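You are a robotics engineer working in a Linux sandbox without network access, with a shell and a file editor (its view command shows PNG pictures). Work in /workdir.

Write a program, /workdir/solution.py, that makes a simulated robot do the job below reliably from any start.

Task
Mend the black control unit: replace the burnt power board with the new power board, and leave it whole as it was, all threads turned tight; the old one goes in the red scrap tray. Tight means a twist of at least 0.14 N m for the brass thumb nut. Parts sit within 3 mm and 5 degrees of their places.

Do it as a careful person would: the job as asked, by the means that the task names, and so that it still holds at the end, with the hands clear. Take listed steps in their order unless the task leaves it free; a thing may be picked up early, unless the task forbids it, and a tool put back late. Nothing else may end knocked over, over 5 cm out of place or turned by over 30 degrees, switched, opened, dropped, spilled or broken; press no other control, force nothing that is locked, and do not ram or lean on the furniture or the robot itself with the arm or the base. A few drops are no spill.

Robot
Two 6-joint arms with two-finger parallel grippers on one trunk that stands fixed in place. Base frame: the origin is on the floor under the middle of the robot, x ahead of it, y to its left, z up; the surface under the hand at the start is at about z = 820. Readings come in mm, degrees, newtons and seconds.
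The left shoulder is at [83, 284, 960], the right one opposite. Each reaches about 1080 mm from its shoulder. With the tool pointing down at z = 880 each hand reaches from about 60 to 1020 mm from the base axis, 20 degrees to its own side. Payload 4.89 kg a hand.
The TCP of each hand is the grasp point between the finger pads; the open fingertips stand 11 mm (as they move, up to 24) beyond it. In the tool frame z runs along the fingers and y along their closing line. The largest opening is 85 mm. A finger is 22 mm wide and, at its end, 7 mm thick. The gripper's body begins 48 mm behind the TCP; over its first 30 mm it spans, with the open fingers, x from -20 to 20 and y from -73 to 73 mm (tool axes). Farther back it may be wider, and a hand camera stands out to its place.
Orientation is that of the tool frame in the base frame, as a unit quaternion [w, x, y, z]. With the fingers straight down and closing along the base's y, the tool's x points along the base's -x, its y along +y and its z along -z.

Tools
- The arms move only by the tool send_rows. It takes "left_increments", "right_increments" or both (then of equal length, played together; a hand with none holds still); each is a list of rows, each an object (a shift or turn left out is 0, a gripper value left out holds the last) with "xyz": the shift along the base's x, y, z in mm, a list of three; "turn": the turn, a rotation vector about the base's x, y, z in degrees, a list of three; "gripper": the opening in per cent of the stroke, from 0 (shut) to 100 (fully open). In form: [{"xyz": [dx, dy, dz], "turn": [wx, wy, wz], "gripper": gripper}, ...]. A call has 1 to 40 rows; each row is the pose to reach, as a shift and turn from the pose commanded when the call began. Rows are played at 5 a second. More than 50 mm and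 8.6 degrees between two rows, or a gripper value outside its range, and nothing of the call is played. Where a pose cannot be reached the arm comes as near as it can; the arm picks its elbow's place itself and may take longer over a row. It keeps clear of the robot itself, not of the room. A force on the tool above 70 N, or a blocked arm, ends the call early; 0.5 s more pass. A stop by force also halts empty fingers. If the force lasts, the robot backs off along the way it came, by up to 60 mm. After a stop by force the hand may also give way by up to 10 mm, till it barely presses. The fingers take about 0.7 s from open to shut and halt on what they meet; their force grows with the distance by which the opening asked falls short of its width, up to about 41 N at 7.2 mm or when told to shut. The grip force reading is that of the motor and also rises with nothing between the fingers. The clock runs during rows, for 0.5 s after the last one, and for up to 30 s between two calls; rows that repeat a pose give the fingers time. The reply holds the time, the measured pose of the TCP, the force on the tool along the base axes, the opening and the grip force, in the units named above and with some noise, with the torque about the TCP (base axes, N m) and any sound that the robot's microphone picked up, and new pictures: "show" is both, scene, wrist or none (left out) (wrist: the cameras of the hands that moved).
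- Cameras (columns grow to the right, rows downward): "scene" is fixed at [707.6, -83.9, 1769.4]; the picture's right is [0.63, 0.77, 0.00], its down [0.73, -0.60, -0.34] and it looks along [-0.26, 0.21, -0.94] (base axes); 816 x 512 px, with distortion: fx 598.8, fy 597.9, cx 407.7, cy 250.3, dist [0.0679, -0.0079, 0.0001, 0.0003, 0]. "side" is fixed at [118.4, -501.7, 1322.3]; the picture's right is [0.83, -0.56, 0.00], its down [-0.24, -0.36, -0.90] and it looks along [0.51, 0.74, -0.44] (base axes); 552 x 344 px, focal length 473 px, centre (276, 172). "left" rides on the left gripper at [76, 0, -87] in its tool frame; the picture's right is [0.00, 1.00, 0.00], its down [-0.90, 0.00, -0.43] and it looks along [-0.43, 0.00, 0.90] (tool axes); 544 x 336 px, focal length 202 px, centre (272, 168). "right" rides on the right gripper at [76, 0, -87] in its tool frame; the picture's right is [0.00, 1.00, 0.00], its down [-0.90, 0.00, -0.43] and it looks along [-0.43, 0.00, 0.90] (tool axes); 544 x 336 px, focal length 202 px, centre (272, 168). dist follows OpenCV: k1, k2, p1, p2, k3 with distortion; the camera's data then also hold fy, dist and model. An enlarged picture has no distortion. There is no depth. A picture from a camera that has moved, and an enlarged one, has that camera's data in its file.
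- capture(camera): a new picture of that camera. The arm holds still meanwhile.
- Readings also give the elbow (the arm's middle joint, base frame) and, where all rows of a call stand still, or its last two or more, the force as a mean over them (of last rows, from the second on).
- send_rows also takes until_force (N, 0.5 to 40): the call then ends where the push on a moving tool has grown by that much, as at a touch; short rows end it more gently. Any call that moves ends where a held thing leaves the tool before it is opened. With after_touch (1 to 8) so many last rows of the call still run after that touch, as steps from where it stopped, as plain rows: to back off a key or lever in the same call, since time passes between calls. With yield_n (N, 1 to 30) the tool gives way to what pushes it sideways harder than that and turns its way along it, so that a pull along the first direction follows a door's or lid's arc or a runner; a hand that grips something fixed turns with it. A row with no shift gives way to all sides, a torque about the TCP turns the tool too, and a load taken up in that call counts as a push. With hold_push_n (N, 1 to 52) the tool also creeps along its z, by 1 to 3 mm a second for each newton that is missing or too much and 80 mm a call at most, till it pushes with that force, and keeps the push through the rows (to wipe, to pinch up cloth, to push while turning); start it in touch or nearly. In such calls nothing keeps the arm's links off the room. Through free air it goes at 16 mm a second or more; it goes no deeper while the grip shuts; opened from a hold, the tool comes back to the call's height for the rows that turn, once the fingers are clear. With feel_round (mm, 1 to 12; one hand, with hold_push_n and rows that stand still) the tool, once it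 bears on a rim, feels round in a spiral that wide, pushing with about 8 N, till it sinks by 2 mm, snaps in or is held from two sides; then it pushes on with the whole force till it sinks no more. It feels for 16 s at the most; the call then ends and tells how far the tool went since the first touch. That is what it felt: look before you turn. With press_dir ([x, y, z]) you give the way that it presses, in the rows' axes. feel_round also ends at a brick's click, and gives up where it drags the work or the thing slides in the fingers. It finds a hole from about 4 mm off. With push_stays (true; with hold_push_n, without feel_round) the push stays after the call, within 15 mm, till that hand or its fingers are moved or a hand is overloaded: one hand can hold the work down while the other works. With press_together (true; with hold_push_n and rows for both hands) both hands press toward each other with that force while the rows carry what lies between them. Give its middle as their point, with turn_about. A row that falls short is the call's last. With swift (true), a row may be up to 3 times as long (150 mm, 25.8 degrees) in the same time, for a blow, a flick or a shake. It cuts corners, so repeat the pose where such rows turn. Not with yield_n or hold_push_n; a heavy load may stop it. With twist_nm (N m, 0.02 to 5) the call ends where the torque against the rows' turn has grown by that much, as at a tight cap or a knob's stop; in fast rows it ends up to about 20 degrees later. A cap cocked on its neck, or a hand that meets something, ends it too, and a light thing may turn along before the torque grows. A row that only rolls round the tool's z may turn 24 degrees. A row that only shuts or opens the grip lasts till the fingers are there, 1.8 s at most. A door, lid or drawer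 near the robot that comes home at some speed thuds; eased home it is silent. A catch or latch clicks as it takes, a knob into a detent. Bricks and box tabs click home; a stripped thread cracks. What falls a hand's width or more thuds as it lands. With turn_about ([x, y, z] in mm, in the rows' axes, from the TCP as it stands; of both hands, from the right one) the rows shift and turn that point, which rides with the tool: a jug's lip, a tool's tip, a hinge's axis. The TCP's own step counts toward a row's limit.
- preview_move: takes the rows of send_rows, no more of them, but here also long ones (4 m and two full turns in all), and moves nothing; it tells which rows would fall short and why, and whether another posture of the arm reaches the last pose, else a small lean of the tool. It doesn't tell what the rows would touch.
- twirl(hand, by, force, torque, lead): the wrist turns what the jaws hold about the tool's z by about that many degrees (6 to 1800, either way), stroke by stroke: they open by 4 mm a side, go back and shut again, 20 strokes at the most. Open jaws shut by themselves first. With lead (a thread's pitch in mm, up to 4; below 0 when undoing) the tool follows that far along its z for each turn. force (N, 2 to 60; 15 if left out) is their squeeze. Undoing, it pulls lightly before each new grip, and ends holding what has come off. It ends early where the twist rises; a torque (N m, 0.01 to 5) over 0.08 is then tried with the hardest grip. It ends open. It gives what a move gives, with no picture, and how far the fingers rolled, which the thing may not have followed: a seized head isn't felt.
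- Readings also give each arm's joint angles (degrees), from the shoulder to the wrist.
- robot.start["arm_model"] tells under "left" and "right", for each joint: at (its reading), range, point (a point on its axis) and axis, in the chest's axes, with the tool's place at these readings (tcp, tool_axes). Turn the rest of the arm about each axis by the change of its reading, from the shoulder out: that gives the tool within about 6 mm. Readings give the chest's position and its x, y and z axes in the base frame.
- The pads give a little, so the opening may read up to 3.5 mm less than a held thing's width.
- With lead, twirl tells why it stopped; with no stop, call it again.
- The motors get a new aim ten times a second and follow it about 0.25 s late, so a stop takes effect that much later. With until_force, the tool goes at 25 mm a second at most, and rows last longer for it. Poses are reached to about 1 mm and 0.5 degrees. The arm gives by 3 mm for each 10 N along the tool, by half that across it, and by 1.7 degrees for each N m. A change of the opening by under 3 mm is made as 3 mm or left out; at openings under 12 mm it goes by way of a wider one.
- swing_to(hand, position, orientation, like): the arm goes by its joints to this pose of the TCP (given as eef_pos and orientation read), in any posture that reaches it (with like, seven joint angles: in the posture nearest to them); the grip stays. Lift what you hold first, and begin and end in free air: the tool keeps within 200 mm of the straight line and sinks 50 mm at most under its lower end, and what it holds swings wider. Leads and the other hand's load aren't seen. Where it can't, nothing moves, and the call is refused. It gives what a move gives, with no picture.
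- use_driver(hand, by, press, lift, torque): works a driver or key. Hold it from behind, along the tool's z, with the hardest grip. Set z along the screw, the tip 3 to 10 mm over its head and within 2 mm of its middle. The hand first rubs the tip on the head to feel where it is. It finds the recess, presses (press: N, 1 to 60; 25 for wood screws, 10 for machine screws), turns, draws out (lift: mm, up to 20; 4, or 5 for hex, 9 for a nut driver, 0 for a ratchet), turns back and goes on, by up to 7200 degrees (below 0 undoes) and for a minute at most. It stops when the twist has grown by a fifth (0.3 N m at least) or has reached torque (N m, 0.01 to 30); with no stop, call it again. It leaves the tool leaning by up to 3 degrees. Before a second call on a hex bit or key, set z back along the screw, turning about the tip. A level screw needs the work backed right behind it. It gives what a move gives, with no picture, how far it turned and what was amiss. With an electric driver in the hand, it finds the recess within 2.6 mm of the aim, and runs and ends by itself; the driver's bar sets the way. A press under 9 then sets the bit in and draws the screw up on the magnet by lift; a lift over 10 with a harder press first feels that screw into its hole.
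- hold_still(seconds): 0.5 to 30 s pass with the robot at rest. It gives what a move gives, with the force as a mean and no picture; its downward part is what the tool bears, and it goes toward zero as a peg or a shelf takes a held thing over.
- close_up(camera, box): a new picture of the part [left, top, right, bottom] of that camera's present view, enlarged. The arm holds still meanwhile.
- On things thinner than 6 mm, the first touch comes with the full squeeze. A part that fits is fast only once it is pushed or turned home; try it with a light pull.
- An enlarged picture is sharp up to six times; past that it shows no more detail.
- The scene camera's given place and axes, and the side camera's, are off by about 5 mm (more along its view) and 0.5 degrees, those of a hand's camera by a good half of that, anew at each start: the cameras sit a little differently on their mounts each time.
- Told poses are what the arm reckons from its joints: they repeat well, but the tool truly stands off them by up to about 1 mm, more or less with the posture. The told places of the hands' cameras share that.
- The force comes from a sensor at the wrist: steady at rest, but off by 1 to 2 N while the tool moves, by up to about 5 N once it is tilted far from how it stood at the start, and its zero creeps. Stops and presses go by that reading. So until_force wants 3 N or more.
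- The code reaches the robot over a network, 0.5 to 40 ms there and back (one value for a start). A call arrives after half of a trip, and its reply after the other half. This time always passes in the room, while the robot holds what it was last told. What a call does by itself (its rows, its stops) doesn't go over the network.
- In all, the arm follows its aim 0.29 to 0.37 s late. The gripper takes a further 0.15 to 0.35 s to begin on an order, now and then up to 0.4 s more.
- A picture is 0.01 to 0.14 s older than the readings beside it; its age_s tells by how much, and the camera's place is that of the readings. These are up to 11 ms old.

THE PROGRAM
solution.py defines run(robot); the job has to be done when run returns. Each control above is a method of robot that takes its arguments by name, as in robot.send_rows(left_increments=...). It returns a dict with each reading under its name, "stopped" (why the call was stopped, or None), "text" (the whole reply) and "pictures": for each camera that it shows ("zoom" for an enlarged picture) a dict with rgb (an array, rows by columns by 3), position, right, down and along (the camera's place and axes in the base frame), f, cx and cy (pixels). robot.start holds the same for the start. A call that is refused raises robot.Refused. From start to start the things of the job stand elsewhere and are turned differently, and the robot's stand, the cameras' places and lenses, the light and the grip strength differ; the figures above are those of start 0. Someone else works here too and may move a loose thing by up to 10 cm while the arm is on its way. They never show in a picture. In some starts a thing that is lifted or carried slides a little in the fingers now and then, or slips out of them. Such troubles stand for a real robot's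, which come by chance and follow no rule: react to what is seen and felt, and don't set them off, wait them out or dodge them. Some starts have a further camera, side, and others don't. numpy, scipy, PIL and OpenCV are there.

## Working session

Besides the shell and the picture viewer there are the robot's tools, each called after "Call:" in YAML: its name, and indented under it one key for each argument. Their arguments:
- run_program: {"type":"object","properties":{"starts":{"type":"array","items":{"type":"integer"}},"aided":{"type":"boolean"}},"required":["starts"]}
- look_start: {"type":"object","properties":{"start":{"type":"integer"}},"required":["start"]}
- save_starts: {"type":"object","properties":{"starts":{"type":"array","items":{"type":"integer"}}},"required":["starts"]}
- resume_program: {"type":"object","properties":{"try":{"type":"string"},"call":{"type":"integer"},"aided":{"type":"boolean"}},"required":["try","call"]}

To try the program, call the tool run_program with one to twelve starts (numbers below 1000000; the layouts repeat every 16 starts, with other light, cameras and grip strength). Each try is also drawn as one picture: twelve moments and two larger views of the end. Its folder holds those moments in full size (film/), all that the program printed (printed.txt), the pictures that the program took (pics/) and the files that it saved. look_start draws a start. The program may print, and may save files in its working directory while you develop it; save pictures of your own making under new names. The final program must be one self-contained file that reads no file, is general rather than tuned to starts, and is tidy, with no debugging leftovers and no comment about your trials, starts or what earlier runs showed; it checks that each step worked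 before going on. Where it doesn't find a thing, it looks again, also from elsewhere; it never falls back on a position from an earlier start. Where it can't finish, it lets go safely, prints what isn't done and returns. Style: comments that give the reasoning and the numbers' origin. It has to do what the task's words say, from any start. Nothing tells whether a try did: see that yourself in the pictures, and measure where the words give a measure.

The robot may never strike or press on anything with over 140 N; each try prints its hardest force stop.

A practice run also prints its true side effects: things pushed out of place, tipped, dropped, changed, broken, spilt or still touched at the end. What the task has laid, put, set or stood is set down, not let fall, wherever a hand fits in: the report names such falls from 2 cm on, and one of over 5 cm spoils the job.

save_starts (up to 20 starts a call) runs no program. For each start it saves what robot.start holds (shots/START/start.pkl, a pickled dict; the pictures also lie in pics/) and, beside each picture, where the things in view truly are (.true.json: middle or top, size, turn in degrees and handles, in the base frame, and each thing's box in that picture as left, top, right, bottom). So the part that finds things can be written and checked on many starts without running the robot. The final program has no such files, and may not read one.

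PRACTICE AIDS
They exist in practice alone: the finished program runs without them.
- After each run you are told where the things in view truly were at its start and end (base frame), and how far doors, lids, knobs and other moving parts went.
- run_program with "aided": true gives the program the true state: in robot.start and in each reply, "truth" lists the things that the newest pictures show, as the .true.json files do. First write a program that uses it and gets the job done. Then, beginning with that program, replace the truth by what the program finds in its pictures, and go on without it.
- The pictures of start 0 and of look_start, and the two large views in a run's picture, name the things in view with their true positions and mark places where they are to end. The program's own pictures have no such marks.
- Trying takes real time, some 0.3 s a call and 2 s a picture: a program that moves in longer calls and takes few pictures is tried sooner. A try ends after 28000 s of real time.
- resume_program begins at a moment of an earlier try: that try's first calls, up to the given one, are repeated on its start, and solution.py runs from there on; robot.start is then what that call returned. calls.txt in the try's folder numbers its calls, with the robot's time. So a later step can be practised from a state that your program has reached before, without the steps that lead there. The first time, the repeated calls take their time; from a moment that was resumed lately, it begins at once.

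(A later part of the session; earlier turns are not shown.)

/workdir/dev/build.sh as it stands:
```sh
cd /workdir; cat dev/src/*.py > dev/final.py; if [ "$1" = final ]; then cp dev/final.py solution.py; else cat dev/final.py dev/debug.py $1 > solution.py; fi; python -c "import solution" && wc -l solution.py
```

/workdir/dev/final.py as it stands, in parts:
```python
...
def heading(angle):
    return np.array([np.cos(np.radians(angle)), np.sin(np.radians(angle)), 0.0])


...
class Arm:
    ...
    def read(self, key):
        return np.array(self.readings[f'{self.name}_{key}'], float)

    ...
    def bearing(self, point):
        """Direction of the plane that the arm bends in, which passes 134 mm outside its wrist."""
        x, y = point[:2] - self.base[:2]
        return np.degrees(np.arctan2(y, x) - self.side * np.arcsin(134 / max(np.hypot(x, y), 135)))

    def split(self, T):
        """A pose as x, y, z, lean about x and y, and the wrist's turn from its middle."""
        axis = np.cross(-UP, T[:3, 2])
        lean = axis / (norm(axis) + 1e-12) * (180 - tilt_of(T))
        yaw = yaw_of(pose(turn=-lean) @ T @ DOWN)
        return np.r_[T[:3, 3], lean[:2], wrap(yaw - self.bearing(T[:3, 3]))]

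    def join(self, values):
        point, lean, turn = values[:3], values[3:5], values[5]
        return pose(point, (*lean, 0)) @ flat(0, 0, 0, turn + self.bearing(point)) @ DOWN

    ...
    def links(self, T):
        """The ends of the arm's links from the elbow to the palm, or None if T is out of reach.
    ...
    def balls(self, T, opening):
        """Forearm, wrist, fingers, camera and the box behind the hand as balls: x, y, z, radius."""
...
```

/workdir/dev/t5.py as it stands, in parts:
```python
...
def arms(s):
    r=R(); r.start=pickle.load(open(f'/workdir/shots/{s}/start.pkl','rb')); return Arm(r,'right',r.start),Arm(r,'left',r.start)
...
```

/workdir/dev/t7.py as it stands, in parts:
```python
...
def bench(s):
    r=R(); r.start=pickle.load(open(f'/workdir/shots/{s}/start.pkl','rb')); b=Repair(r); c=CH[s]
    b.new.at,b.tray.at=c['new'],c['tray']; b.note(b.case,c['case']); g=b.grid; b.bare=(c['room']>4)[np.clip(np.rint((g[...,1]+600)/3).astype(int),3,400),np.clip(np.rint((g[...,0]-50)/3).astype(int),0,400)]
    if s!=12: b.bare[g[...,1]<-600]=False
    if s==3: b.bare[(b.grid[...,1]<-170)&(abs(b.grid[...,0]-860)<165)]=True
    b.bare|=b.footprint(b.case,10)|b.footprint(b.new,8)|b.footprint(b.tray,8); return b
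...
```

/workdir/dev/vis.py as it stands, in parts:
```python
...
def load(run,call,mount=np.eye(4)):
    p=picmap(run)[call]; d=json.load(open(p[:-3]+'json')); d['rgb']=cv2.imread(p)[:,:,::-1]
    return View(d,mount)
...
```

```bash
cd /workdir/dev/src; cat 60_handling.py
```

```text
# ----------------------------------------------------------------------------
# Picking up, carrying and putting down.
# ----------------------------------------------------------------------------

ATTEMPTS = 8            # at any one step
SAG = 8.0               # how far a part can slide down in the fingers and still be held


def grip_pose(shape, turn=0.0, lean=0.0):
    """The tool's pose in the frame of a part that it holds.

    It leans about the fingers' closing line, through the middle of their last 22 mm, and
    rises by what their corners then dip; a positive lean brings the camera up.
    """
    height = shape.grip_z - 13 + 5 * abs(np.sin(np.radians(lean)))
    return flat(0, 0, height, turn) @ pose(turn=(0, lean, 0)) @ pose((0, 0, 13)) @ DOWN


def play_for(thing):
    """By how much the fingers stand wider than a thing; beside a nut, the lid's fins are in the way."""
    return 7.0 if thing.shape is NUT and thing.mounted else 11.5


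@dataclass
class Plan:
    arm: Arm
    grip: np.ndarray
    goal: np.ndarray


@dataclass
class Load:
    """A thing in the fingers."""
    arm: Arm
    thing: Thing
    grip: np.ndarray            # the tool's pose in its frame
    seeming: np.ndarray = None  # the same as the hand's camera showed it


class Handling(Bench):

    def __init__(self, robot):
        super().__init__(robot)
        self.load = None
        self.stray = None       # a part that got away and has yet to be seen to

    def finger_room(self, thing, T):
        """How far the open fingers at T stay from other things that stand higher than their tips."""
        inside = (thing.shape.grip_width + play_for(thing)) / 2
        tips = apply(T, list(itertools.product((-11, -5, 0, 5, 11), (-inside - 8, -inside, inside, inside + 8),
                                               [FINGERTIP])))
        room = np.inf
        for other in self.things:
            if other is not thing and other.at is not None:
                local = apply(inv(other.at), tips)
                for half, at, top in other.shape.blocks or [(other.shape.half, (0, 0), other.shape.height)]:
                    distance = norm(np.maximum(abs(local[:, :2] - at) - half, 0), axis=1)
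                    room = np.min(distance, where=local[:, 2] < top, initial=room)
        return room

    def grips(self, thing, start, lean):
        """The ways to take a thing that lies at start."""
        if thing.shape is not NUT:
            return [grip_pose(thing.shape, turn, lean) for turn in (0, 180)]
        # A nut that has fallen may stand right beside something; the pads still cover it 6 mm off centre.
        options = []
        for turn, aside in itertools.product(range(0, 360, 15), (0, -6, 6)):
            grip = grip_pose(NUT, turn, lean) @ pose((aside, 0, 0))
            options.append((min(self.finger_room(thing, start @ grip), 4) - abs(aside) / 6, grip))
        best = max(merit for merit, _ in options)
        return [grip for merit, grip in options if merit > best - 0.5]

    def route(self, arm, start, grips, goals):
        """Of the grips and goals that an arm reaches, the pair with the least rolling, or None."""
        options = []
        now = arm.split(arm.aim)[5]
        for grip, goal in itertools.product(grips, goals):
            first, last = arm.split(start @ grip)[5], arm.split(goal @ grip)[5]
            cost = abs(first - now) + abs(last - first) + 10 * max(0, abs(last) - 150, abs(first) - 150)
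            options.append((cost, Plan(arm, grip, goal)))
        for _, plan in sorted(options, key=lambda option: option[0])[:30]:
            if arm.reaches(plan.goal @ plan.grip, hover(plan.goal @ plan.grip)):
                return plan
        return None

    def plan(self, thing, start, goals, exact=False):
        """How to bring a thing from start to one of the goals, or None.

        Exact work is done upright by the calibrated hand. Otherwise a far place is reached
        by the other arm or by leaning: up to 25 degrees with the camera low, beyond which
        it would no longer clear the unit, and up to 30 between the studs.
        """
        leans = [0] if exact else [0, 12, -12, 20, -20, 25, -25, 30]
        if not exact and (thing is self.case or norm((start - self.case.at)[:2, 3]) > 60):
            leans.append(40)
        for lean, arm in itertools.product(leans, [self.hand] if exact else self.arms.values()):
            grips = [grip for grip in self.grips(thing, start, lean)
                     if arm.reaches(start @ grip, hover(start @ grip))]
            plan = self.route(arm, start, grips, goals)
            if plan:
                return plan
        return None

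    def seats(self, thing):
        """The poses in which a part may sit in the case."""
        turns = range(0, 360, 15) if thing.shape is NUT else [0]
        return [self.case.at @ thing.seat @ flat(0, 0, 0, turn) for turn in turns]

    def parking(self, thing, then=None, exact=True):
        """A plan that takes a thing to bare table, from where it can go on: to then, or to its seat."""
        load = self.load
        if then is None and thing.shape not in (NUT, UNIT):
            then = self.seats(thing)
        if exact:
            spots = self.spots(thing, [self.hand, load.arm] if load else [self.hand])
        else:       # to be handed over; a lean of 25 degrees adds 100 mm of reach
            spots = self.spots(thing, self.arms.values(), REACH + 100)
        for goals in spots:
            goals = [goal for goal in goals if then is None or self.plan(thing, goal, then, exact)]
            if load:
                plan = self.route(load.arm, load.arm.aim @ inv(load.grip), [load.grip], goals)
            else:
                plan = self.plan(thing, thing.at, goals)
            if plan:
                return plan
        raise Setback(f'there is no bare place within reach for the {thing.name}')

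    def straddle(self, arm, thing, T):
        """Lower the open fingers round a thing that has just been found."""
        # Lengthwise, only the logic board is ever taken; its grip is 26 mm long.
        crosswise = abs((inv(thing.at) @ T)[1, 1]) > 0.5 or thing.shape is NUT
        above = pose(18 * thing.at[:3, 2]) @ T      # the fingertips are still over the thing's top
        arm.move(hover(above), (thing.shape.grip_width if crosswise else 26) + play_for(thing))
        arm.zero = arm.read('force')[2]
        blocked = arm.aim[2, 3] > above[2, 3] + 3 and arm.feel(above, 0)
        if not blocked and arm.feel(T, 8):
            arm.move(lifted(arm.tool, 1.5))
        # Fingers that were stopped by a board's face or a neighbour may still be deep enough.
        if apart(arm.tool, T)[0] > thing.shape.height + FINGERTIP - thing.shape.grip_z - 5:
            raise Setback(f'something was in the way of the fingers at the {thing.name}')

    def grasp(self, arm, thing, grip):
        """Take hold of a thing that has just been found."""
        self.straddle(arm, thing, thing.at @ grip)
        load = self.clasp(arm, thing, thing.at)
        if load.seeming is not None and self.slide(load.grip, load.seeming) > 4.5:
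            load.grip = load.seeming    # it did not lie as it seemed to

    def clasp(self, arm, thing, T):
        """Shut the fingers on a thing at T, which they centre, and note how it looks in them."""
        arm.set_fingers(0)
        arm.emptied = None
        grip = inv(T) @ arm.tool
        self.load = Load(arm, thing, grip @ pose((0, inv(grip)[1, 3], 0)))
        self.check_hold()
        self.load.seeming = self.seeming_grip(self.load.grip)
        return self.load

    def check_hold(self):
        """Every part's grip is 18 to 26 mm wide; the reading may be 3.5 mm under that."""
        arm, thing, grip = self.load.arm, self.load.thing, self.load.grip
        if not 14 < arm.read('gripper_width') < 30:
            self.load, self.stray = None, thing
            T = (arm.tool if arm.emptied is None else arm.emptied) @ inv(grip)
            if norm((T - thing.at)[:2, 3]) > 15:
                self.note(thing, flat(*T[:2, 3], TABLE, yaw_of(T)))
            raise Setback(f'the {thing.name} is not in the fingers')

    def draw(self, height=6.0):
        """Raise the held part a little; tells if it has come free, and else lowers it again.

        Even at full stretch, the arm pulls with over 1 N for each mm that it is held back.
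        """
        arm, thing, start = self.load.arm, self.load.thing, self.load.arm.aim
        heights = [*np.arange(1.5, height, 1.5), height, height, height]
        reply = arm.play([(lifted(start, h), None) for h in heights], until_force=25)
        if 'force' in (reply['stopped'] or '') or arm.zero - arm.read('force')[2] > thing.shape.pull:
            arm.move(start)
            return False
        thing.mounted = False
        self.check_hold()
        return True

    def lift(self):
        """Take the held part straight up, slowly while studs or pins still guide it."""
        arm, thing = self.load.arm, self.load.thing
        if not self.draw():
            thing.mounted, self.load, self.stray = thing.seat is not None, None, None
            raise Setback(f'the {thing.name} does not come free')
        arm.move(lifted(arm.aim, np.clip(TABLE + TRANSIT - arm.aim[2, 3], 0, 30)), step=6)
        self.check_hold()
        self.rise(arm)
        self.check_hold()

    def seeming_grip(self, guess):
        """The grip on the held part as the hand's camera shows it, or None."""
        arm, shape = self.load.arm, self.load.thing.shape
        view = self.view(arm.name, shape, arm.tool @ inv(guess))
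        tool = view.told @ inv(arm.lens)
        # The slack is given in the tool's axes.
        slack = np.r_[abs(guess[:3, :3]) @ HELD_SLACK[:3], abs(guess[:3, :3]) @ HELD_SLACK[3:]]
        fits = []
        for reach in (4, 10):
            fits.append(fit([view], shape, tool @ inv(guess), slack, reach))
            if fits[-1][1] > 0.55:
                break
        T, score = max(fits, key=lambda found: found[1])
        return inv(T) @ tool if score > 0.5 else None       # the fingers hide up to a third of it

    def slide(self, before, now):
        """How far the held part shifts across the camera's line of sight from one grip to another."""
        top = (0, 0, self.load.thing.shape.face)
        shift = apply(inv(now), top) - apply(inv(before), top)
        sight = apply(inv(before), top) - self.load.arm.lens[:3, 3]
        return norm(np.cross(shift, sight)) / norm(sight)

    def carry(self, goal):
        """Bring the held part over goal, and follow it if it has slid in the fingers.

        This close, the camera is off by 1 to 2 mm, more than a part is known to from
        its pick. So only the change in the picture since then counts.
        """
        load = self.load
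        self.travel(load.arm, goal @ load.grip, step=30)
        self.check_hold()
        before, least = (load.grip, 3.0) if load.seeming is None else (load.seeming, 1.0)
        now = self.seeming_grip(before)
        if now is not None and (self.slide(before, now) > least or apart(before, now)[1] > 5):
            load.grip, load.seeming = now @ inv(before) @ load.grip, now

    def height_over(self, goal):
        return (self.load.arm.tool @ inv(self.load.grip) - goal)[2, 3]

    def lower(self, goal, entry):
        """Lower the held part onto goal, slowly from entry mm over it; returns how high it stopped."""
        arm, T = self.load.arm, goal @ self.load.grip
        start = lifted(T, min(entry + 5, TABLE + TRANSIT - T[2, 3]))
        arm.move(hover(T))
        if arm.aim[2, 3] < start[2, 3] + 12 or not arm.feel(lifted(start, 4), 0):
            arm.settle(start)
            arm.feel(lifted(T, -6), entry + 11)
        self.check_hold()
        return self.height_over(goal)

    def release(self, T):
        """Let go of the held part, which rests at T."""
        arm, thing = self.load.arm, self.load.thing
        arm.set_fingers(arm.read('gripper_width') + play_for(thing))
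        self.load = None
        self.note(thing, T)
        self.rise(arm)

    def set_down(self, goal):
        """Set the held part down on the table or in the tray, and see where it has come to rest."""
        arm, thing = self.load.arm, self.load.thing
        self.carry(goal)
        if not -4 < self.lower(goal, 3) < SAG + 3:
            self.bare &= ~self.footprint(thing, T=goal)
            raise Setback(f'the {thing.name} did not come down on its place')
        self.release(goal)
        self.find(thing, lambda: (arm, arm.aim))

    def park(self):
        self.set_down(self.parking(self.load.thing).goal)

    def fetch(self, thing, planner):
        """Find a thing, plan its way and pick it up; returns its goal."""
        plans = []

        def vantage():
            plans.append(planner())
            return plans[-1].arm, thing.at @ plans[-1].grip

        self.find(thing, vantage)
        self.grasp(plans[-1].arm, thing, plans[-1].grip)
        self.lift()
        return plans[-1].goal

    def take(self, thing, goals, exact):
        """Pick a thing up so that it can be brought to one of the goals; returns that goal.

        If no single grip serves both places, it is first set down nearer.
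        """
        for _ in range(4):
            goal = self.fetch(thing, lambda: self.plan(thing, thing.at, goals, exact)
                              or self.parking(thing, goals, exact))
            if any(goal is wanted for wanted in goals):
                return goal
            self.set_down(goal)
        raise Setback(f'the {thing.name} cannot be brought to its place')

    def sits(self, thing):
        """Whether a part was last seen in its seat or, a nut, on the start of its thread."""
        if thing.seat is None:
            return False
        T = inv(self.case.at @ thing.seat) @ thing.at
        if thing.shape is NUT:
            return norm(T[:2, 3]) < 3 and T[2, 3] < NUT_REST + 4 and tilt_of(T) < 8
        return max(apart(T, np.eye(4))) < 3

    def let_go(self, *arms):
        """Raise hands off whatever they touch; only a loose part stays in the fingers."""
        if self.load and self.load.thing.mounted:
            self.load = None
        for arm in filter(is_low, arms):
            if not (self.load and self.load.arm is arm):
                arm.set_fingers(min(arm.read('gripper_width') + 7, OPEN))
            self.rise(arm)

    def recover(self):
        """After a setback, bring every part to rest either in its seat or flat on the table."""
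        self.let_go(*self.arms.values())
        thing = self.stray
        if thing and not self.load:
            thing.mounted = False
            self.locate(thing)
            thing.mounted = self.sits(thing)
            if not thing.mounted and (thing.at[2, 3] > TABLE + 1 or tilt_of(thing.at) > 0.5):
                self.fetch(thing, lambda: self.parking(thing))
        if self.load:
            self.park()
        self.stray = None

    def persist(self, step, *arguments):
        """Do a step, and do it again from a tidy bench if it does not work."""
        for attempt in range(ATTEMPTS):
            try:
                if attempt:
                    self.recover()
                return step(*arguments)
            except Setback as setback:
                if attempt == ATTEMPTS - 1:
                    raise
                print(f'Trying again: {setback}.')
```

```bash
cd /workdir/dev/src; cat 70_repair.py; cat ../debug.py ../inject.py
```

```text
# ----------------------------------------------------------------------------
# The repair. Each step starts from what it finds, so that it can be tried again.
# ----------------------------------------------------------------------------

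PITCH = 1.0             # of the studs' thread
TURNS = 6.1             # from the thread's start to the lid
TIGHT = 0.14            # N m, as the task says


class Repair(Holding):

    def __init__(self, robot):
        super().__init__(robot)
        self.origin = None      # where the unit stood, if it had to be brought nearer

    def find_case(self):
        """Look at the case from straight above, with the hand in line with it."""
        def vantage():
            hand = self.hand
            options = [self.case.at @ flat(0, 0, TRANSIT, end) @ DOWN for end in (0, 180)]
            options = [T for T in options if hand.reaches(T)]
            if not options:
                return self.overlook(self.case)
            return hand, min(options, key=lambda T: abs(hand.split(T)[5] - hand.split(hand.aim)[5]))

        self.case.shape = UNIT if self.lid.mounted else CASE
        self.find(self.case, vantage)

    def keep_berths(self, drawing_arm):
        """Keep a place free for each part, the hardest to serve first; tells whether all got one.

        The two power boards, if they have to change grips on their way, share one place.
        """
        for thing in self.things:
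            thing.berth = None
        for thing, goals, exact in ((self.new, self.seats(self.new), True),
                                    (self.burnt, self.tray_places(), False)):
            if not self.plan(thing, thing.at, goals, exact):
                self.burnt.berth = self.parking(thing, goals, exact).goal
        for thing in (self.logic, self.lid, *self.nuts):
            arms = [self.hand, drawing_arm] if thing is self.logic else [self.hand]
            thing.berth = next(self.spots(thing, arms), [None])[0]
            if thing.berth is None:
                return False
        return True

    def workable(self, T):
        """Whether the job can be done, with 6 mm of reach to spare, on a unit that stands at T."""
        standing, farther = self.case.at, pose((6, 0, 0)) @ T
        self.note(self.case, T)
        try:
            drawing = self.rim_hold(farther)
            return (drawing and all(self.lid_hold(farther, seat) for seat in NUT_SEATS)
                    and self.keep_berths(drawing[0]))
        except Setback:
            return False
        finally:
            self.note(self.case, standing)

    def bring_near(self):
        """If the two arms cannot work on the unit where it stands, carry it to where they can."""
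        case = self.case

        def planner():
            for thing in self.things:
                thing.berth = None
            distance = np.maximum(*(norm(self.grid - arm.base, axis=-1) for arm in self.arms.values()))
            for goals in itertools.islice(self.spots(case, [self.hand], cost=3 * distance), 15):
                for goal in sorted(goals, key=lambda goal: apart(goal, case.at)[1])[:8]:
                    plan = self.plan(case, case.at, [goal])
                    if plan and self.workable(goal):
                        return plan
            raise Setback('there is no place where both hands can work on the unit')

        self.find_case()
        if not self.workable(case.at):
            if self.origin is None:
                self.origin = case.at
            self.set_down(self.fetch(case, planner))
            self.chart()

    def put_back(self):
        """A unit that is well within the task's 5 cm and 30 degrees of its place is spared another carry."""
        if self.origin is not None and np.any(np.greater(apart(self.origin, self.case.at), (35, 20))):
            self.set_down(self.take(self.case, [self.origin], False))

    def rolls(self, point, start, end, rise=0.0):
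        """Steps that roll the upright hand about a point, from one turn of the wrist to another."""
        shares = np.linspace(0, 1, int(np.ceil(abs(end - start) / 23.8)) + 1)[1:]      # 24 degrees a row
        return [(self.hand.upright(point + UP * rise * s, start + (end - start) * s), None) for s in shares]

    def regrip(self, point, start, end, opening):
        """Steps that let go of a nut, turn the wrist back and take it again."""
        here = self.hand.upright(point, start)
        return [(here, None), (here, NUT.grip_width + 6), *self.rolls(point, start, end),
                (self.hand.upright(point, end), opening)]

    @contextmanager
    def at_nut(self, nut):
        """Have the hand over a nut and the unit held down; gives the ends of the wrist's stroke."""
        self.find_case()
        found = self.lid_hold(self.case.at, nut.seat)
        if not found:
            raise Setback('no second hand can reach the lid to hold it down')
        low, high, hold = found
        hand, before = self.hand, self.case.at
        waiting = hover(hand.upright(nut.at[:3, 3], (low + high) / 2))
        self.travel(hand, waiting, 28)
        with self.holding(hold):
            # Pressing may have shifted it a little; the two hands now hide much of it.
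            if not self.confirm(hand.name, self.case, sure=0.25) or max(apart(before, self.case.at)) > 4:
                raise Setback('the unit has moved')
            try:
                yield low, high
            finally:
                self.let_go(hand)
                hand.move(waiting)

    def unscrew(self, nut):
        """Turn a nut off its stud and lift it away."""
        hand = self.hand
        with self.at_nut(nut) as (low, high):
            travel = (high - low) / 360 * PITCH
            start = apply(nut.at, (0, 0, NUT.grip_z))
            self.straddle(hand, nut, hand.upright(start, low))
            hand.set_fingers(0)
            for stroke in range(int(2 * TURNS * PITCH / travel)):
                point = start + UP * min(stroke * travel, TURNS * PITCH)
                # An opening of 16 mm squeezes with about 25 N.
                steps = self.regrip(point, high, low, 16) if stroke else []
                hand.play(steps + self.rolls(point, low, high, travel))
                if (stroke + 1) * travel > (TURNS + 0.2) * PITCH:
                    self.clasp(hand, nut, lifted(nut.at, TURNS * PITCH))
                    if self.draw():
                        return self.lift()
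                    self.load = None
            raise Setback(f'the {nut.name} does not come off')

    def unplug(self, logic):
        """Draw the logic board out; it is a push fit, which holds more than the case weighs."""
        self.find_case()
        found = self.rim_hold(self.case.at)
        if not found:
            raise Setback('no second hand can reach the case to hold it down')
        arm, grip, hold = found
        self.travel(arm, logic.at @ grip)
        self.grasp(arm, logic, grip)
        with self.holding(hold):
            if not self.draw(10):       # its plug lets go at about 6 N
                raise Setback('the logic board does not come out')
        self.lift()

    def pick_off(self, lid):
        self.find_case()
        self.fetch(lid, lambda: self.parking(lid))

    def remove(self, thing, draw):
        """Take a part off the unit and leave it on the table."""
        if thing.mounted:
            draw(thing)
            self.park()

    def tray_places(self):
        """Either way along the tray, a board fits in it within 18 degrees."""
        return [self.tray.at @ flat(0, 0, TRAY_FLOOR, end + yaw) for end in (0, 180) for yaw in (0, -18, 18)]

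    def scrap(self):
        burnt, tray = self.burnt, self.tray
        if burnt.mounted:
            self.find_case()
        self.find(tray)
        self.set_down(self.take(burnt, self.tray_places(), False))
        self.find(tray)
        T = inv(tray.at) @ burnt.at
        if np.any(abs(T[:2, 3]) > np.subtract(TRAY.half, POWER.half[1])) or tilt_of(T) > 6:
            raise Setback('the burnt power board is not in the tray')

    def insert(self, thing, tips, rest):
        """Bring a part down over studs or pins with their tips at that height, to rest mm over its seat."""
        hand = self.hand
        self.find_case()
        goal = self.take(thing, self.seats(thing), True)
        entry = tips - thing.seat[2, 3]
        for _ in range(2):
            self.carry(goal)
            height = self.lower(goal, entry)
            if rest + 2.5 < height < entry + 3:     # it stands on the tips: feel for the holes
                hand.play([(hand.aim, None)] * 5, hold_push_n=8, feel_round=4)
                self.check_hold()
                height = self.height_over(goal)
            # A part that seems too high may have slid down in the fingers; a look will tell.
            if -2.5 < height - rest < min(SAG, entry - rest - 3):
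                thing.mounted, thing.at = True, goal
                return
        raise Setback(f'the {thing.name} does not go down into its place')

    def leave_seated(self, thing, rest=0.0):
        """Let go of a part in its seat and see that it lies there."""
        self.release(lifted(self.case.at @ thing.seat, rest))
        self.travel(self.hand, self.hand.aim, OPEN)
        if not (self.confirm(self.hand.name, thing) and self.sits(thing)):
            self.stray = thing
            raise Setback(f'the {thing.name} does not lie in its place')

    def fit_loose(self, thing, tips, rest=0.0):
        """Fit a part that simply rests in its place."""
        if not thing.mounted:
            self.insert(thing, tips, rest)
            self.leave_seated(thing, rest)

    def fit_logic(self):
        """The logic board rests 1 mm high until about 15 N snap it into its plug."""
        hand, logic = self.hand, self.logic
        if logic.mounted:
            self.find_case()
            grip = self.plan(logic, logic.at, [logic.at], True).grip
            self.travel(hand, logic.at @ grip)
            self.grasp(hand, logic, grip)
        else:
            self.insert(logic, STUD_TIP, 1)
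        snapped, zero = False, hand.read('force')[2]
        while not snapped and hand.read('force')[2] < zero + 28 and self.height_over(logic.at) > -4:
            snapped = 'snap' in hand.play([(lifted(hand.aim, -depth), None) for depth in (1, 2, 2)])['text']
        pressed = hand.read('force')[2] > zero + 25
        hand.move(hand.tool)
        self.leave_seated(logic)
        if not (snapped or pressed):
            raise Setback('the logic board does not snap in')

    def tighten(self, point, start):
        """Turn a nut on with the hardest grip, 2 degrees at a time; returns the greatest twist.

        It goes from snug to tight within 4 degrees. Half as much again as the task asks
        covers the sensor's noise and the thread's friction.
        """
        hand, twist = self.hand, 0.0
        zero = hand.read('moment')[2]
        hand.set_fingers(0)
        for turn in np.arange(start - 2, start - 61, -2):
            hand.play([(hand.upright(point, turn), None)] * 2)
            twist = max(twist, hand.read('moment')[2] - zero)
            if twist > 1.5 * TIGHT:
                break
        return twist, turn

    def fit_nut(self, nut):
        hand = self.hand
        self.fit_loose(nut, STUD_TIP, NUT_REST)
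        with self.at_nut(nut) as (low, high):
            travel = (high - low) / 360 * PITCH
            point = apply(nut.at, (0, 0, NUT.grip_z + 1))
            self.straddle(hand, nut, hand.upright(point, high))
            turn = high
            for turns in (TURNS + 0.3, 1, 1, 2):
                for _ in range(int(np.ceil(turns * PITCH / travel))):
                    # 1.5 mm of push start the thread; so light a grip slips once the nut is snug.
                    pushed = point - 1.5 * UP
                    hand.play(self.regrip(point, turn, high, 17) + [(hand.upright(pushed, high), None)]
                              + self.rolls(pushed, high, low, -travel))
                    turn = low
                hand.play(self.regrip(point, turn, high, None) + [(hand.upright(point, high), None)])
                twist, turn = self.tighten(point, high)
                if hand.read('gripper_width') < 14:
                    self.stray = nut
                    raise Setback(f'the {nut.name} has come off its stud')
                if twist > 1.35 * TIGHT:
                    return
            raise Setback(f'the {nut.name} does not come tight')

    def steps(self):
        """What has to be done, in its order: words, method and arguments."""
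        return [
            ('find the things', self.survey),
            ('bring the unit within reach', self.bring_near),
            ('calibrate the camera', self.calibrate),
            *((f'take off the {nut.name}', self.remove, nut, self.unscrew) for nut in self.nuts),
            ('take off the lid', self.remove, self.lid, self.pick_off),
            ('take out the logic board', self.remove, self.logic, self.unplug),
            ('lay the burnt power board in the scrap tray', self.scrap),
            ('fit the new power board', self.fit_loose, self.new, PIN_TIP),
            ('plug in the logic board', self.fit_logic),
            ('put on the lid', self.fit_loose, self.lid, STUD_TIP),
            *((f'screw the {nut.name} tight', self.fit_nut, nut) for nut in self.nuts),
            ('put the unit back', self.put_back),
        ]

    def withdraw(self):
        """Set down what is still held, wherever it first touches, and take both hands away."""
        self.let_go(*self.arms.values())
        if self.load:
            with suppress(Setback):
                self.park()
        if self.load:
            arm = self.load.arm
            arm.feel(lifted(arm.aim, -self.height_over(flat(0, 0, TABLE - 5))), 10)
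            self.release(arm.tool @ inv(self.load.grip))
        for arm in self.arms.values():
            self.rest(arm)


def run(robot):
    repair = Repair(robot)
    steps = repair.steps()
    try:
        while steps:
            repair.persist(*steps[0][1:])
            del steps[0]
    except (Setback, robot.Refused) as reason:
        print(f'Stopped: {reason}. Not done:', '; '.join(step[0] for step in steps))
    try:
        repair.withdraw()
    except (Setback, robot.Refused) as reason:
        print(f'The hands could not be taken away: {reason}.')


# ---- development wrapper ----
import pickle as _pk, sys as _sys, time as _tm, traceback as _tb
np.set_printoptions(precision=2, suppress=True, linewidth=200)
_log = open('log.txt', 'w'); _n = dict(call=0, pic=0); _fits = []
def show(T): return np.r_[T[:3, 3], yaw_of(T), turn_of(inv(levelled(T)) @ T)[:2]]
def LOG(*a): print(*a, file=_log, flush=True)
def _who():
    names = [f.name for f in _tb.extract_stack()[:-2] if not f.name.startswith(('_', '<')) and f.name not in ('run', 'play', 'main')]
    return '.'.join(names[-3:])
class _Robot:
    def __init__(s, r): s._r = r; s.start = r.start; s.Refused = r.Refused
    def __getattr__(s, k):
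        def call(**kw):
            o = getattr(s._r, k)(**kw); _n['call'] += 1
            if k == 'close_up': _n['pic'] = _n['call']; o['pictures']['zoom']['call'] = _n['call']
            return o
        return call
_play = Arm.play
def play(self, steps, **o):
    r = _play(self, steps, **o); e = inv(steps[-1][0]) @ self.tool
    extra = [l for l in r['text'].split('\n') if not l.startswith(('time_s', 'left_', 'right_', 'chest', 'right joints', 'left joints', 'stopped', 'truth'))]
    LOG('%3d t%.1f %s %s n%d' % (_n['call'], r['time_s'], self.name[0], _who(), len(steps)), self.split(self.tool).round(1), 'e', (self.tool - steps[-1][0])[:3, 3].round(1), round(norm(turn_of(e)), 2),
        'F', self.read('force'), 'Mz', self.read('moment')[2], 'w', self.read('gripper_width'), (r['stopped'] or '')[:60], ' '.join(extra)[:120])
    return r
Arm.play = play
_vi = View.__init__
def _init(self, p, mount=np.eye(4)): _vi(self, p, mount); self.call = p.get('call')
View.__init__ = _init
_fit = fit
def fit(views, shape, guess, slack, reach, calibrate=False):
    m0 = views[0].mount
    T, q = _fit(views, shape, guess, slack, reach, calibrate)
    name = [k for k, v in globals().items() if v is shape and k.isupper()][0]
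    LOG('      fit', views[0].call, _who(), name, 'q %.2f' % q, show(T), 'd', show(inv(guess) @ T), *((views[0].mount[:3, 3], turn_of(views[0].mount)) if calibrate else ()))
    _fits.append(dict(calls=[v.call for v in views], shape=name, guess=guess, slack=slack, reach=reach, T=T, q=q, mount=views[0].mount, m0=m0, who=_who()))
    _pk.dump(_fits, open('fits.pkl', 'wb'))
    return T, q
_seek = seek
def seek(view, shape, middle, radius, z):
    r = _seek(view, shape, middle, radius, z); LOG('      seek', view.call, z, [(round(float(s), 2), show(T)[[0, 1, 3]]) for s, T in r]); return r
_run = run
def run(robot):
    t = _tm.time(); _run(_Robot(robot)); LOG('wall', _tm.time() - t)
def _trace(cls, name, fmt):
    f = getattr(cls, name)
    def g(self, *a, **k):
        r = f(self, *a, **k); LOG('      ' + name, *fmt(self, r, *a)); return r
    setattr(cls, name, g)
_trace(Repair, 'lower', lambda s, r, *a: (s.load.thing.name, '%.1f' % r))
_trace(Repair, 'tighten', lambda s, r, *a: ('%.2f' % r[0], 'after %.0f' % (a[1] - r[1])))
_trace(Repair, 'slide', lambda s, r, b, n: (s.load.thing.name, _who(), '%.2f' % r, (inv(n) - inv(b))[:3, 3], turn_of(inv(n) @ b)))
_trace(Repair, 'locate', lambda s, r, t: (t.name, show(t.at), 'sits', s.sits(t)))
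_trace(Repair, 'parking', lambda s, r, t, *a: (t.name, r.arm.name, show(r.goal)))
_persist = Repair.persist
def _p(self, step, *a):
    LOG('STEP', _n['call'], step.__name__, *[x.name for x in a if isinstance(x, Thing)]); return _persist(self, step, *a)
Repair.persist = _p
_si = Setback.__init__
def _sb(self, *a): _si(self, *a); LOG('SETBACK', _n['call'], *a)
Setback.__init__ = _sb

# ---- fault injection: let held parts fall at random places ----
_inj = dict(rep=None, budget=None, rng=None, left=0)
P_DROP = 0.8
_ri = Repair.__init__
def _ri2(self, robot):
    _ri(self, robot); _inj['rep'] = self
    _inj['rng'] = np.random.default_rng(int(np.asarray(robot.start['pictures']['scene']['rgb']).sum()))
Repair.__init__ = _ri2
_pp = Repair.persist
def _pp2(self, step, *a):
    _inj['left'] = 1; return _pp(self, step, *a)
Repair.persist = _pp2
_lf = Repair.lift
def _lf2(self):
    _inj['budget'] = None
    if _inj['left'] > 0 and _inj['rng'].random() < P_DROP and self.load.thing is not self.case:
        _inj['budget'] = _inj['rng'].uniform(15, 130) if self.load.arm.tool[2, 3] > TABLE + 45 or self.load.thing is self.burnt else _inj['rng'].uniform(110, 260)
    return _lf(self)
Repair.lift = _lf2
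_pl = Arm.play
def _pl2(self, steps, **o):
    rep = _inj['rep']
    if rep and rep.load and rep.load.arm is self and _inj['budget'] is not None and 'hold_push_n' not in o:
        p = self.aim[:3, 3]
        for k, (T, _) in enumerate(steps):
            _inj['budget'] -= norm(T[:3, 3] - p); p = T[:3, 3]
            if _inj['budget'] < 0:
                _inj['budget'] = None; _inj['left'] -= 1
                k = max(k - 1, 0); steps = list(steps[:k]) + [(steps[k][0], 30)] + [(S, None) for S, _ in steps[k + 1:]] + [(steps[-1][0], None)]
                LOG('DROP', _n['call'], rep.load.thing.name, (inv(rep.case.at) @ T @ inv(rep.load.grip))[:3, 3])
                r = _pl(self, steps[:40], **o)
                if self.aim[2, 3] < TABLE + TRANSIT - 3: _pl(self, [(lifted(self.aim, 20), None)] * 2)
                _pl(self, [(self.aim, 0), (self.aim, None)]); self.emptied = T
                r['stopped'] = 'the held thing left the tool'
                return r
    return _pl(self, steps, **o)
Arm.play = _pl2
```

```bash
cd /workdir; sh dev/build.sh final; cat dev/lg.py; ls; ls -d */022* 2>/dev/null | head -3; python - <<'E'
import pickle, numpy as np
s=pickle.load(open('shots/9/start.pkl','rb'))
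np.set_printoptions(precision=1,suppress=True)
for k,v in s['arm_model']['right'].items(): print(k, np.array(v) if k!='x' else v)
E
```

```text
1610 solution.py
import re,sys
a,b=(int(sys.argv[2]),int(sys.argv[3])) if len(sys.argv)>3 else (0,1e9)
on=False
for l in open(f'/workdir/runs/{sys.argv[1]}/log.txt'):
    m=re.match(r'\s*(\d+) t(\S+) (.) (\S*) n(\d+) \[(.*?)\] e \[(.*?)\] (\S+) F \[(.*?)\] Mz (\S+) w (\S+)(.*)',l)
    if m:
        on=a<=int(m[1])<=b
        p=m[6].split(); 
        if on: print(m[1],m[3],'.'.join(m[4].split('.')[-2:]),'n'+m[5],*p[:3],'t',p[5],'e',*m[7].split(),'F',*m[9].split(),'Mz',m[10],'w',m[11],m[12].strip().replace('stopped in row','STOP').replace('(right hand): the force on the tool change','')[:60])
    elif on: print(' '.join(l.split())[:170])
dev
log.txt
pics
runs
shots
solution.py
start0
runs/022_start51
runs/022_start52
runs/022_start53
at [ 0.   3.   0.  96.  99.  90.   0.1]
range [[-170.  170.]
 [ -95.  112.]
 [   0.    0.]
 [   2.  164.]
 [ -66.  273.]
 [-170.  170.]
 [-175.  175.]]
point [[  60.  -420.     0. ]
 [  60.  -282.     0. ]
 [  60.  -282.     0. ]
 [  82.5 -413.   424.4]
 [ 469.7 -413.   362.8]
 [ 469.7 -286.   362.8]
 [ 569.7 -286.   262.8]]
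axis [[ 0.  0.  1.]
 [ 0.  1.  0.]
 [ 0.  0.  0.]
 [ 0.  1.  0.]
 [ 0. -1.  0.]
 [-1.  0. -0.]
 [ 0.  0. -1.]]
slides [False False False False False False False]
tcp [ 569.7 -286.   120.8]
tool_axes [[-1.  0. -0.]
 [ 0.  1.  0.]
 [ 0.  0. -1.]]
```

```bash
cd /workdir; python dev/lg.py 022_start57 98 112 | cut -c1-190; cat dev/x2.py; cat dev/t7.py
```

```text
98 r travel.move n6 774. -95.4 1029.7 t 110. e 0.3 0.4 -0.3 F -0.7 -0.1 -0.5 Mz 0.0 w 85.1 
seek 99 820.0 [(0.97, array([ 698.19, -226.76, 0. ])), (0.87, array([753.69, -84.26, 0. ]))]
seek 99 845.0 [(0.94, array([ 707.19, -220.76, 0. ])), (0.91, array([759.69, -90.26, 0. ]))]
seek 99 870.0 [(0.92, array([765.69, -97.76, 0. ])), (0.86, array([ 719.19, -214.76, 0. ]))]
fit 100 search.sight.confirm NUT q 0.41 [ 697.93 -224.32 820. 0. -0. 0. ] d [-0.26 2.43 -0. 0. -0. 0. ]
fit 100 search.sight.confirm NUT q 0.51 [ 694.82 -225.88 813.14 -0.15 0.27 -0.54] d [-3.37 0.88 -6.86 -0.15 0.27 -0.54]
101 r travel.move n11 695. -226. 970.1 t -80.1 e 0.2 -0.1 0.1 F 0.7 0.5 -0.1 Mz 0.0 w 85.1 
fit 102 locate.find.confirm NUT q 0.64 [ 696.17 -226.6 813.15 -1.11 0.28 -0.53] d [ 1.35 -0.72 -0.01 -0.97 0. 0. ]
103 r travel.move n9 696.4 -226. 969.5 t 79.9 e 0.2 0.6 -0.5 F -0.2 -0.1 -0.1 Mz -0.01 w 85.1 
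fit 104 locate.find.confirm NUT q 0.64 [ 696.36 -225.25 813.14 -1.08 0.28 -0.53] d [ 0.17 1.35 -0.02 0.03 -0. 0. ]
locate first thumb nut [ 696.15 -225.94 820. -1.08 0. 0. ] sits False
STEP 104 remove second thumb nut
105 r travel.move n4 749.5 -146.7 931.5 t 62. e 0.4 0.9 -0.5 F -0.4 -0.2 0.3 Mz 0.01 w 85.1 
fit 106 find_case.find.confirm UNIT q 0.81 [ 749.31 -147.2 819.93 -106.97 -0.01 0. ] d [-0.44 0.06 -0.07 -0.31 -0.01 0. ]
107 r travel.move n4 764.6 -97.2 931.8 t -0.3 e 0.1 0.3 -0.2 F -0.3 -0.4 -0.6 Mz -0.01 w 28.0 
108 l holding.move n18 492.3 -35.4 1031.5 t 107.3 e -48.6 240.4 72.2 F -0.9 0.3 -1.2 Mz -0.04 w 0.0 left hand out of reach, approached as far as the arm can: ro
109 l holding.move n7 492.4 -35.3 1031.6 t 107.4 e -48.5 240.5 72.3 F -0.7 0.1 -1.1 Mz -0.02 w 0.0 left hand out of reach, approached as far as the arm can: ro
110 l holding.move n7 492.4 -35.3 1031.6 t 107.4 e -48.5 240.5 72.3 F -1. 0.2 -1.2 Mz -0.04 w 0.0 left hand out of reach, approached as far as the arm can: ro
SETBACK 110 the left arm did not get where it was sent (None)
111 l holding.move n7 492.4 -35.3 1031.6 t 107.4 e -48.5 240.5 72.3 F -1.1 0.1 -1.2 Mz -0.04 w 0.0 left hand out of reach, approached as far as the arm can: ro
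112 l holding.move n7 492.4 -35.3 1031.6 t 107.4 e -48.5 240.5 72.3 F -1. 0.3 -1.2 Mz -0.04 w 0.0 left hand out of reach, approached as far as the arm can: ro

def run(robot):
    print(robot.start['text'][:1500])
    r = robot.capture(camera='scene'); cv2.imwrite('scene.png', np.asarray(r['pictures']['scene']['rgb'])[:, :, ::-1])
    for d in ((0, -10, 0), (0, -40, 0), (0, -40, -30), (-40, 0, 0), (40, 0, 0), (0, 0, -40)):
        print(d, robot.preview_move(left_increments=[{'xyz': list(d)}])['text'][:300])
import pickle,time,sys
sys.path.insert(0,'/workdir/dev')
exec(open('/workdir/dev/final.py').read())
np.set_printoptions(precision=1,suppress=True,linewidth=170)
CH=pickle.load(open('/workdir/dev/charts.pkl','rb'))
class R: pass
def bench(s):
    r=R(); r.start=pickle.load(open(f'/workdir/shots/{s}/start.pkl','rb')); b=Repair(r); c=CH[s]
    b.new.at,b.tray.at=c['new'],c['tray']; b.note(b.case,c['case']); g=b.grid; b.bare=(c['room']>4)[np.clip(np.rint((g[...,1]+600)/3).astype(int),3,400),np.clip(np.rint((g[...,0]-50)/3).astype(int),0,400)]
    if s!=12: b.bare[g[...,1]<-600]=False
    if s==3: b.bare[(b.grid[...,1]<-170)&(abs(b.grid[...,0]-860)<165)]=True
    b.bare|=b.footprint(b.case,10)|b.footprint(b.new,8)|b.footprint(b.tray,8); return b
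def desc(h):
    T=h.at; return 'l%2.0f w%d c%2.0f'%(180-tilt_of(T),len(h.way),h.clutter)
def pd(p): return 'NONE' if p is None else '%s%.0f'%(p.arm.name[0],180-tilt_of(p.grip))
def draw(b,s):
    im=cv2.cvtColor(np.uint8(b.bare*150),cv2.COLOR_GRAY2BGR)
    for t,col in zip(b.things,((0,255,255),(0,0,255),(0,255,0),(0,128,0),(255,0,0),(30,30,30),(0,160,255),(0,160,255))):
        if t.mounted: continue
        x,y=t.shape.half; p=apply(t.at,[(x,y,0),(-x,y,0),(-x,-y,0),(x,-y,0)])[:,:2]
        cv2.fillPoly(im,[np.int32((p-(70,-750))/3)],col)
    im=im[50:350,54:354][::-1].copy(); cv2.putText(im,str(s),(5,20),0,.7,(255,255,0),2); return im
def dry(b):
    line=''; t=time.time()
    if not b.workable(b.case.at):
        got=[]
        def fetch(thing,planner): got.append(planner()); raise StopIteration
        b.find_case=lambda:None; b.fetch=fetch
        try: b.bring_near()
        except StopIteration: pass
        line+=' MOVE %s by %.0f %.0f'%(pd(got[0]),*apart(got[0].goal,b.case.at)); b.note(b.case,got[0].goal)
        line+=' back '+pd(b.plan(b.case,b.case.at,[b.origin]))
    C=b.case.at; arm,grip,h=b.rim_hold(C); line+=f' rim {arm.name[0]} '+desc(h)
    for seat in NUT_SEATS: lo,hi,h=b.lid_hold(C,seat); line+=f' | {hi-lo:3.0f} '+desc(h)
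    for th in (*b.nuts,b.lid,b.logic):
        b.load=None
        if th.shape is NUT: g=inv(th.at)@b.hand.upright(apply(th.at,(0,0,31)),hi); b.load=Load(b.hand,th,g); b.hand.aim=hover(th.at@g)
        if th is b.logic: b.load=Load(arm,th,grip); arm.aim=hover(th.at@grip)
        p=b.parking(th); th.mounted=False; th.at=p.goal; b.load=None
        line+=' %s:%.0f'%(pd(p),norm((p.goal-C)[:2,3]))
        goals=[C@th.seat@flat(0,0,0,y) for y in (range(0,360,15) if th.shape is NUT else [0])]
        if not b.plan(th,th.at,goals,True): line+='!'
    goals=[b.tray.at@flat(0,0,4,e+y) for e in (0,180) for y in (0,-18,18)]
    for th,goals,exact in ((b.burnt,goals,False),(b.new,[C@POWER_SEAT],True)):
        line+=' | '
        for k in range(4):
            p=b.plan(th,th.at,goals,exact)
            if p: line+=pd(p); th.at=p.goal; th.mounted=th is b.new; break
            p=b.parking(th,goals,exact); line+='via'+pd(p)+' '; th.at=p.goal; th.mounted=False
        else: line+='FAIL'
    return line+' %.0fs'%(time.time()-t)
def one(s):
    b=bench(s)
    try: line=dry(b)
    except Exception as e: line=repr(e)+str(b.case.at[:2,3])+str(yaw_of(b.case.at))
    return f'{s:2d}'+line,draw(b,s)
if __name__=='__main__':
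    from multiprocessing import Pool
    out=Pool(2).map(one,range(16)); ims=[o[1] for o in out]
    print('\n'.join(o[0] for o in out))
    cv2.imwrite('/workdir/dev/charts.png',np.vstack([np.hstack(ims[i:i+4]) for i in range(0,16,4)]))
```

```bash
cd /workdir; cat > dev/t11b.py <<'E'
exec(open('/workdir/dev/t7.py').read().split("def one")[0])
b=bench(9); L,Rr=b.arms['left'],b.arms['right']
TL=L.join(np.r_[492.3,-35.4,1031.5,15,-29,107.3]); TR=Rr.join(np.r_[764.6,-97.2,931.8,0,0,-0.3])
l=L.links(TL); r=Rr.links(TR)
print(l.reshape(-1,3)); print(r.reshape(-1,3))
inw=heading(Rr.bearing(TR[:3,3])+90)
el=r[0,0]; print('elbow',el,'inward',inw)
bl=L.balls(TL,0)
for off,rad in ((138,50),(80,55),(140,55)):
    p=el+off*inw; d=norm(bl[:,:3]-p,axis=1)-bl[:,3]-rad; print(off,p,d.min(),bl[d.argmin()])
E
python dev/t11b.py; grep -m3 "right_elbow" runs/023*/printed.txt
```

```text
[[ 149.8  328.1 1365. ]
 [ 403.5   68.6 1216.9]
 [ 417.8   82.6 1216.9]
 [ 307.6  -25.1 1216.9]
 [ 293.9  -11.  1213.2]
 [ 376.3  -95.4 1235.3]
 [ 366.8 -100.3 1252.1]
 [ 449.2  -57.7 1107.3]]
[[ 335.5 -347.9 1275.4]
 [ 701.8 -252.1 1173.8]
 [ 706.8 -271.5 1173.8]
 [ 667.9 -122.5 1173.8]
 [ 648.5 -127.6 1173.8]
 [ 764.6  -97.2 1173.8]
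 [ 764.6  -97.2 1193.8]
 [ 764.6  -97.2 1021.8]]
elbow [ 335.5 -347.9 1275.4] inward [-0.3  1.   0. ]
138 [ 300.6 -214.4 1275.4] 40.950620284050444 [ 366.8 -100.3 1252.1   43. ]
80 [ 315.2 -270.5 1275.4] 81.35596967208932 [ 366.8 -100.3 1252.1   43. ]
140 [ 300.1 -212.5 1275.4] 34.5602655889584 [ 366.8 -100.3 1252.1   43. ]
right_elbow: [334.1, -341.2, 1274.9]
```

```bash
cd /workdir; ls runs | tail -3; tail -14 runs/023*/printed.txt | cut -c1-330
```

```text
022_start60
022_start63
023_start57
right_moment: [0.01, 0.02, 0.0]
right_gripper_width: 28.0
right_finger_force: 0.0
right_joint angles: [14.7, 42.1, 0.0, 62.9, 105.0, 90.0, 0.3]
right_elbow: [334.1, -341.2, 1274.9]
left joints allow a turn about the tool's z of: [290.0, -60.0]
chest position: [0.0, -0.0, 960.0]
chest axes: [[1.0, -0.0001, 0.0], [0.0001, 1.0, 0.0], [0.0, 0.0, 1.0]]
(0, -10, 0) left hand would fall short: row 1 (row 1: the arm would meet the other arm; short by 9.0 mm and 0.0 degrees; no clear posture reaches the last pose from here; it does with the tool turned by [-11.0, -6.0, -8.0] degrees about the base axes)
(0, -40, 0) left hand would fall short: row 1 (row 1: the arm would meet the other arm; short by 39.0 mm and 0.0 degrees; no clear posture reaches the last pose from here; it does with the tool turned by [-11.0, -6.0, -8.0] degrees about the base axes)
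(0, -40, -30) left hand would fall short: row 1 (row 1: the arm would meet the other arm; short by 50.0 mm and 0.0 degrees; no clear posture reaches the last pose from here; it does with the tool turned by [-11.0, -6.0, -8.0] degrees about the base axes)
(-40, 0, 0) left hand would fall short: row 1 (row 1: the arm would meet the other arm; short by 39.0 mm and 0.0 degrees; no clear posture reaches the last pose from here; it does with the tool turned by [-11.0, -6.0, -8.0] degrees about the base axes)
(40, 0, 0) every row is in reach
(0, 0, -40) every row is in reach
```

```bash
cd /workdir; cat > dev/x2.py <<'E'

def run(robot):
    rng = np.random.default_rng(1); out = []
    for k in range(260):
        a = np.r_[rng.uniform(20, 200), rng.uniform(40, 200), rng.uniform(-60, 60)]
        w = rng.normal(size=3) * 14
        b = a + np.r_[rng.uniform(-220, 160), rng.uniform(-480, -250), rng.uniform(-90, 60)]
        rows = [{'xyz': a.tolist(), 'turn': w.tolist()}] + [{'xyz': (a + (b - a) * s).tolist(), 'turn': w.tolist()} for s in np.linspace(0, 1, 11)[1:]]
        out.append((rows, robot.preview_move(left_increments=rows)['text']))
    _pk.dump(({k: v for k, v in robot.start.items() if k != 'pictures'}, out), open('prev.pkl', 'wb'))
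E
sh dev/build.sh dev/x2.py
```

```text
1682 solution.py
```

Call:
resume_program:
  try: "022_start57"
  call: 108
  aided: true

```text
start 57: the program ran to its end; ended at 166 s after 260 calls; force stops 0; side effects: none; picture: runs/024_start57/film.png
truly, at the start (base frame, mm): control unit case middle [747.0, -153.0, 850.0], turned -106.0 degrees; new power board middle [646.0, -1.0, 831.0], turned 38.0 degrees; control unit lid middle [749.0, -147.0, 870.0], turned -106.0 degrees; brass thumb nut middle [764.0, -97.0, 875.0], turned -106.0 degrees; brass thumb nut middle [735.0, -197.0, 875.0], turned -106.0 degrees; ctl scrap top [735.0, 141.0, 824.0], turned -96.0 degrees; red scrap tray middle [735.0, 141.0, 831.0], turned -96.0 degrees; steel parts dish middle [910.0, 150.0, 841.0], turned -90.0 degrees
truly, at the end (base frame, mm): control unit case middle [748.0, -153.0, 850.0], turned -107.0 degrees; new power board middle [646.0, -1.0, 831.0], turned 38.0 degrees; control unit lid middle [750.0, -147.0, 870.0], turned -107.0 degrees; brass thumb nut middle [764.0, -97.0, 875.0], turned -107.0 degrees; brass thumb nut middle [696.0, -226.0, 828.0], turned 97.0 degrees; ctl scrap top [735.0, 141.0, 824.0], turned -96.0 degrees; clear glass fuse middle [914.0, -49.0, 825.0], turned -78.0 degrees; power lock switch middle [943.0, -132.0, 853.0], turned to -13.0 degrees (shut -13.0, open 13.0); throttle knob middle [943.0, -180.0, 860.0], turned to 0.0 degrees (shut 0.0, open 230.0); test throttle box middle [940.0, -165.0, 834.0], turned -90.0 degrees; smoky glass fuse middle [950.0, -39.0, 825.0], turned -104.0 degrees; red scrap tray middle [735.0, 141.0, 831.0], turned -96.0 degrees; throttle lead middle [978.0, -252.0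, 827.0]; steel parts dish middle [910.0, 150.0, 841.0], turned -90.0 degrees; spare motor controller middle [1050.0, -180.0, 838.0], turned -90.0 degrees; spare blue output wire middle [1030.0, -286.0, 828.0]
truly, parts that move: power lock switch turns from -13 (shut) to 13 (open) degrees: -13 at the start, -13 to -13 on the way, -13 at the end; throttle knob turns from 0 (shut) to 230 (open) degrees: 0 at the start, 0 to 0 on the way, 0 at the end
```

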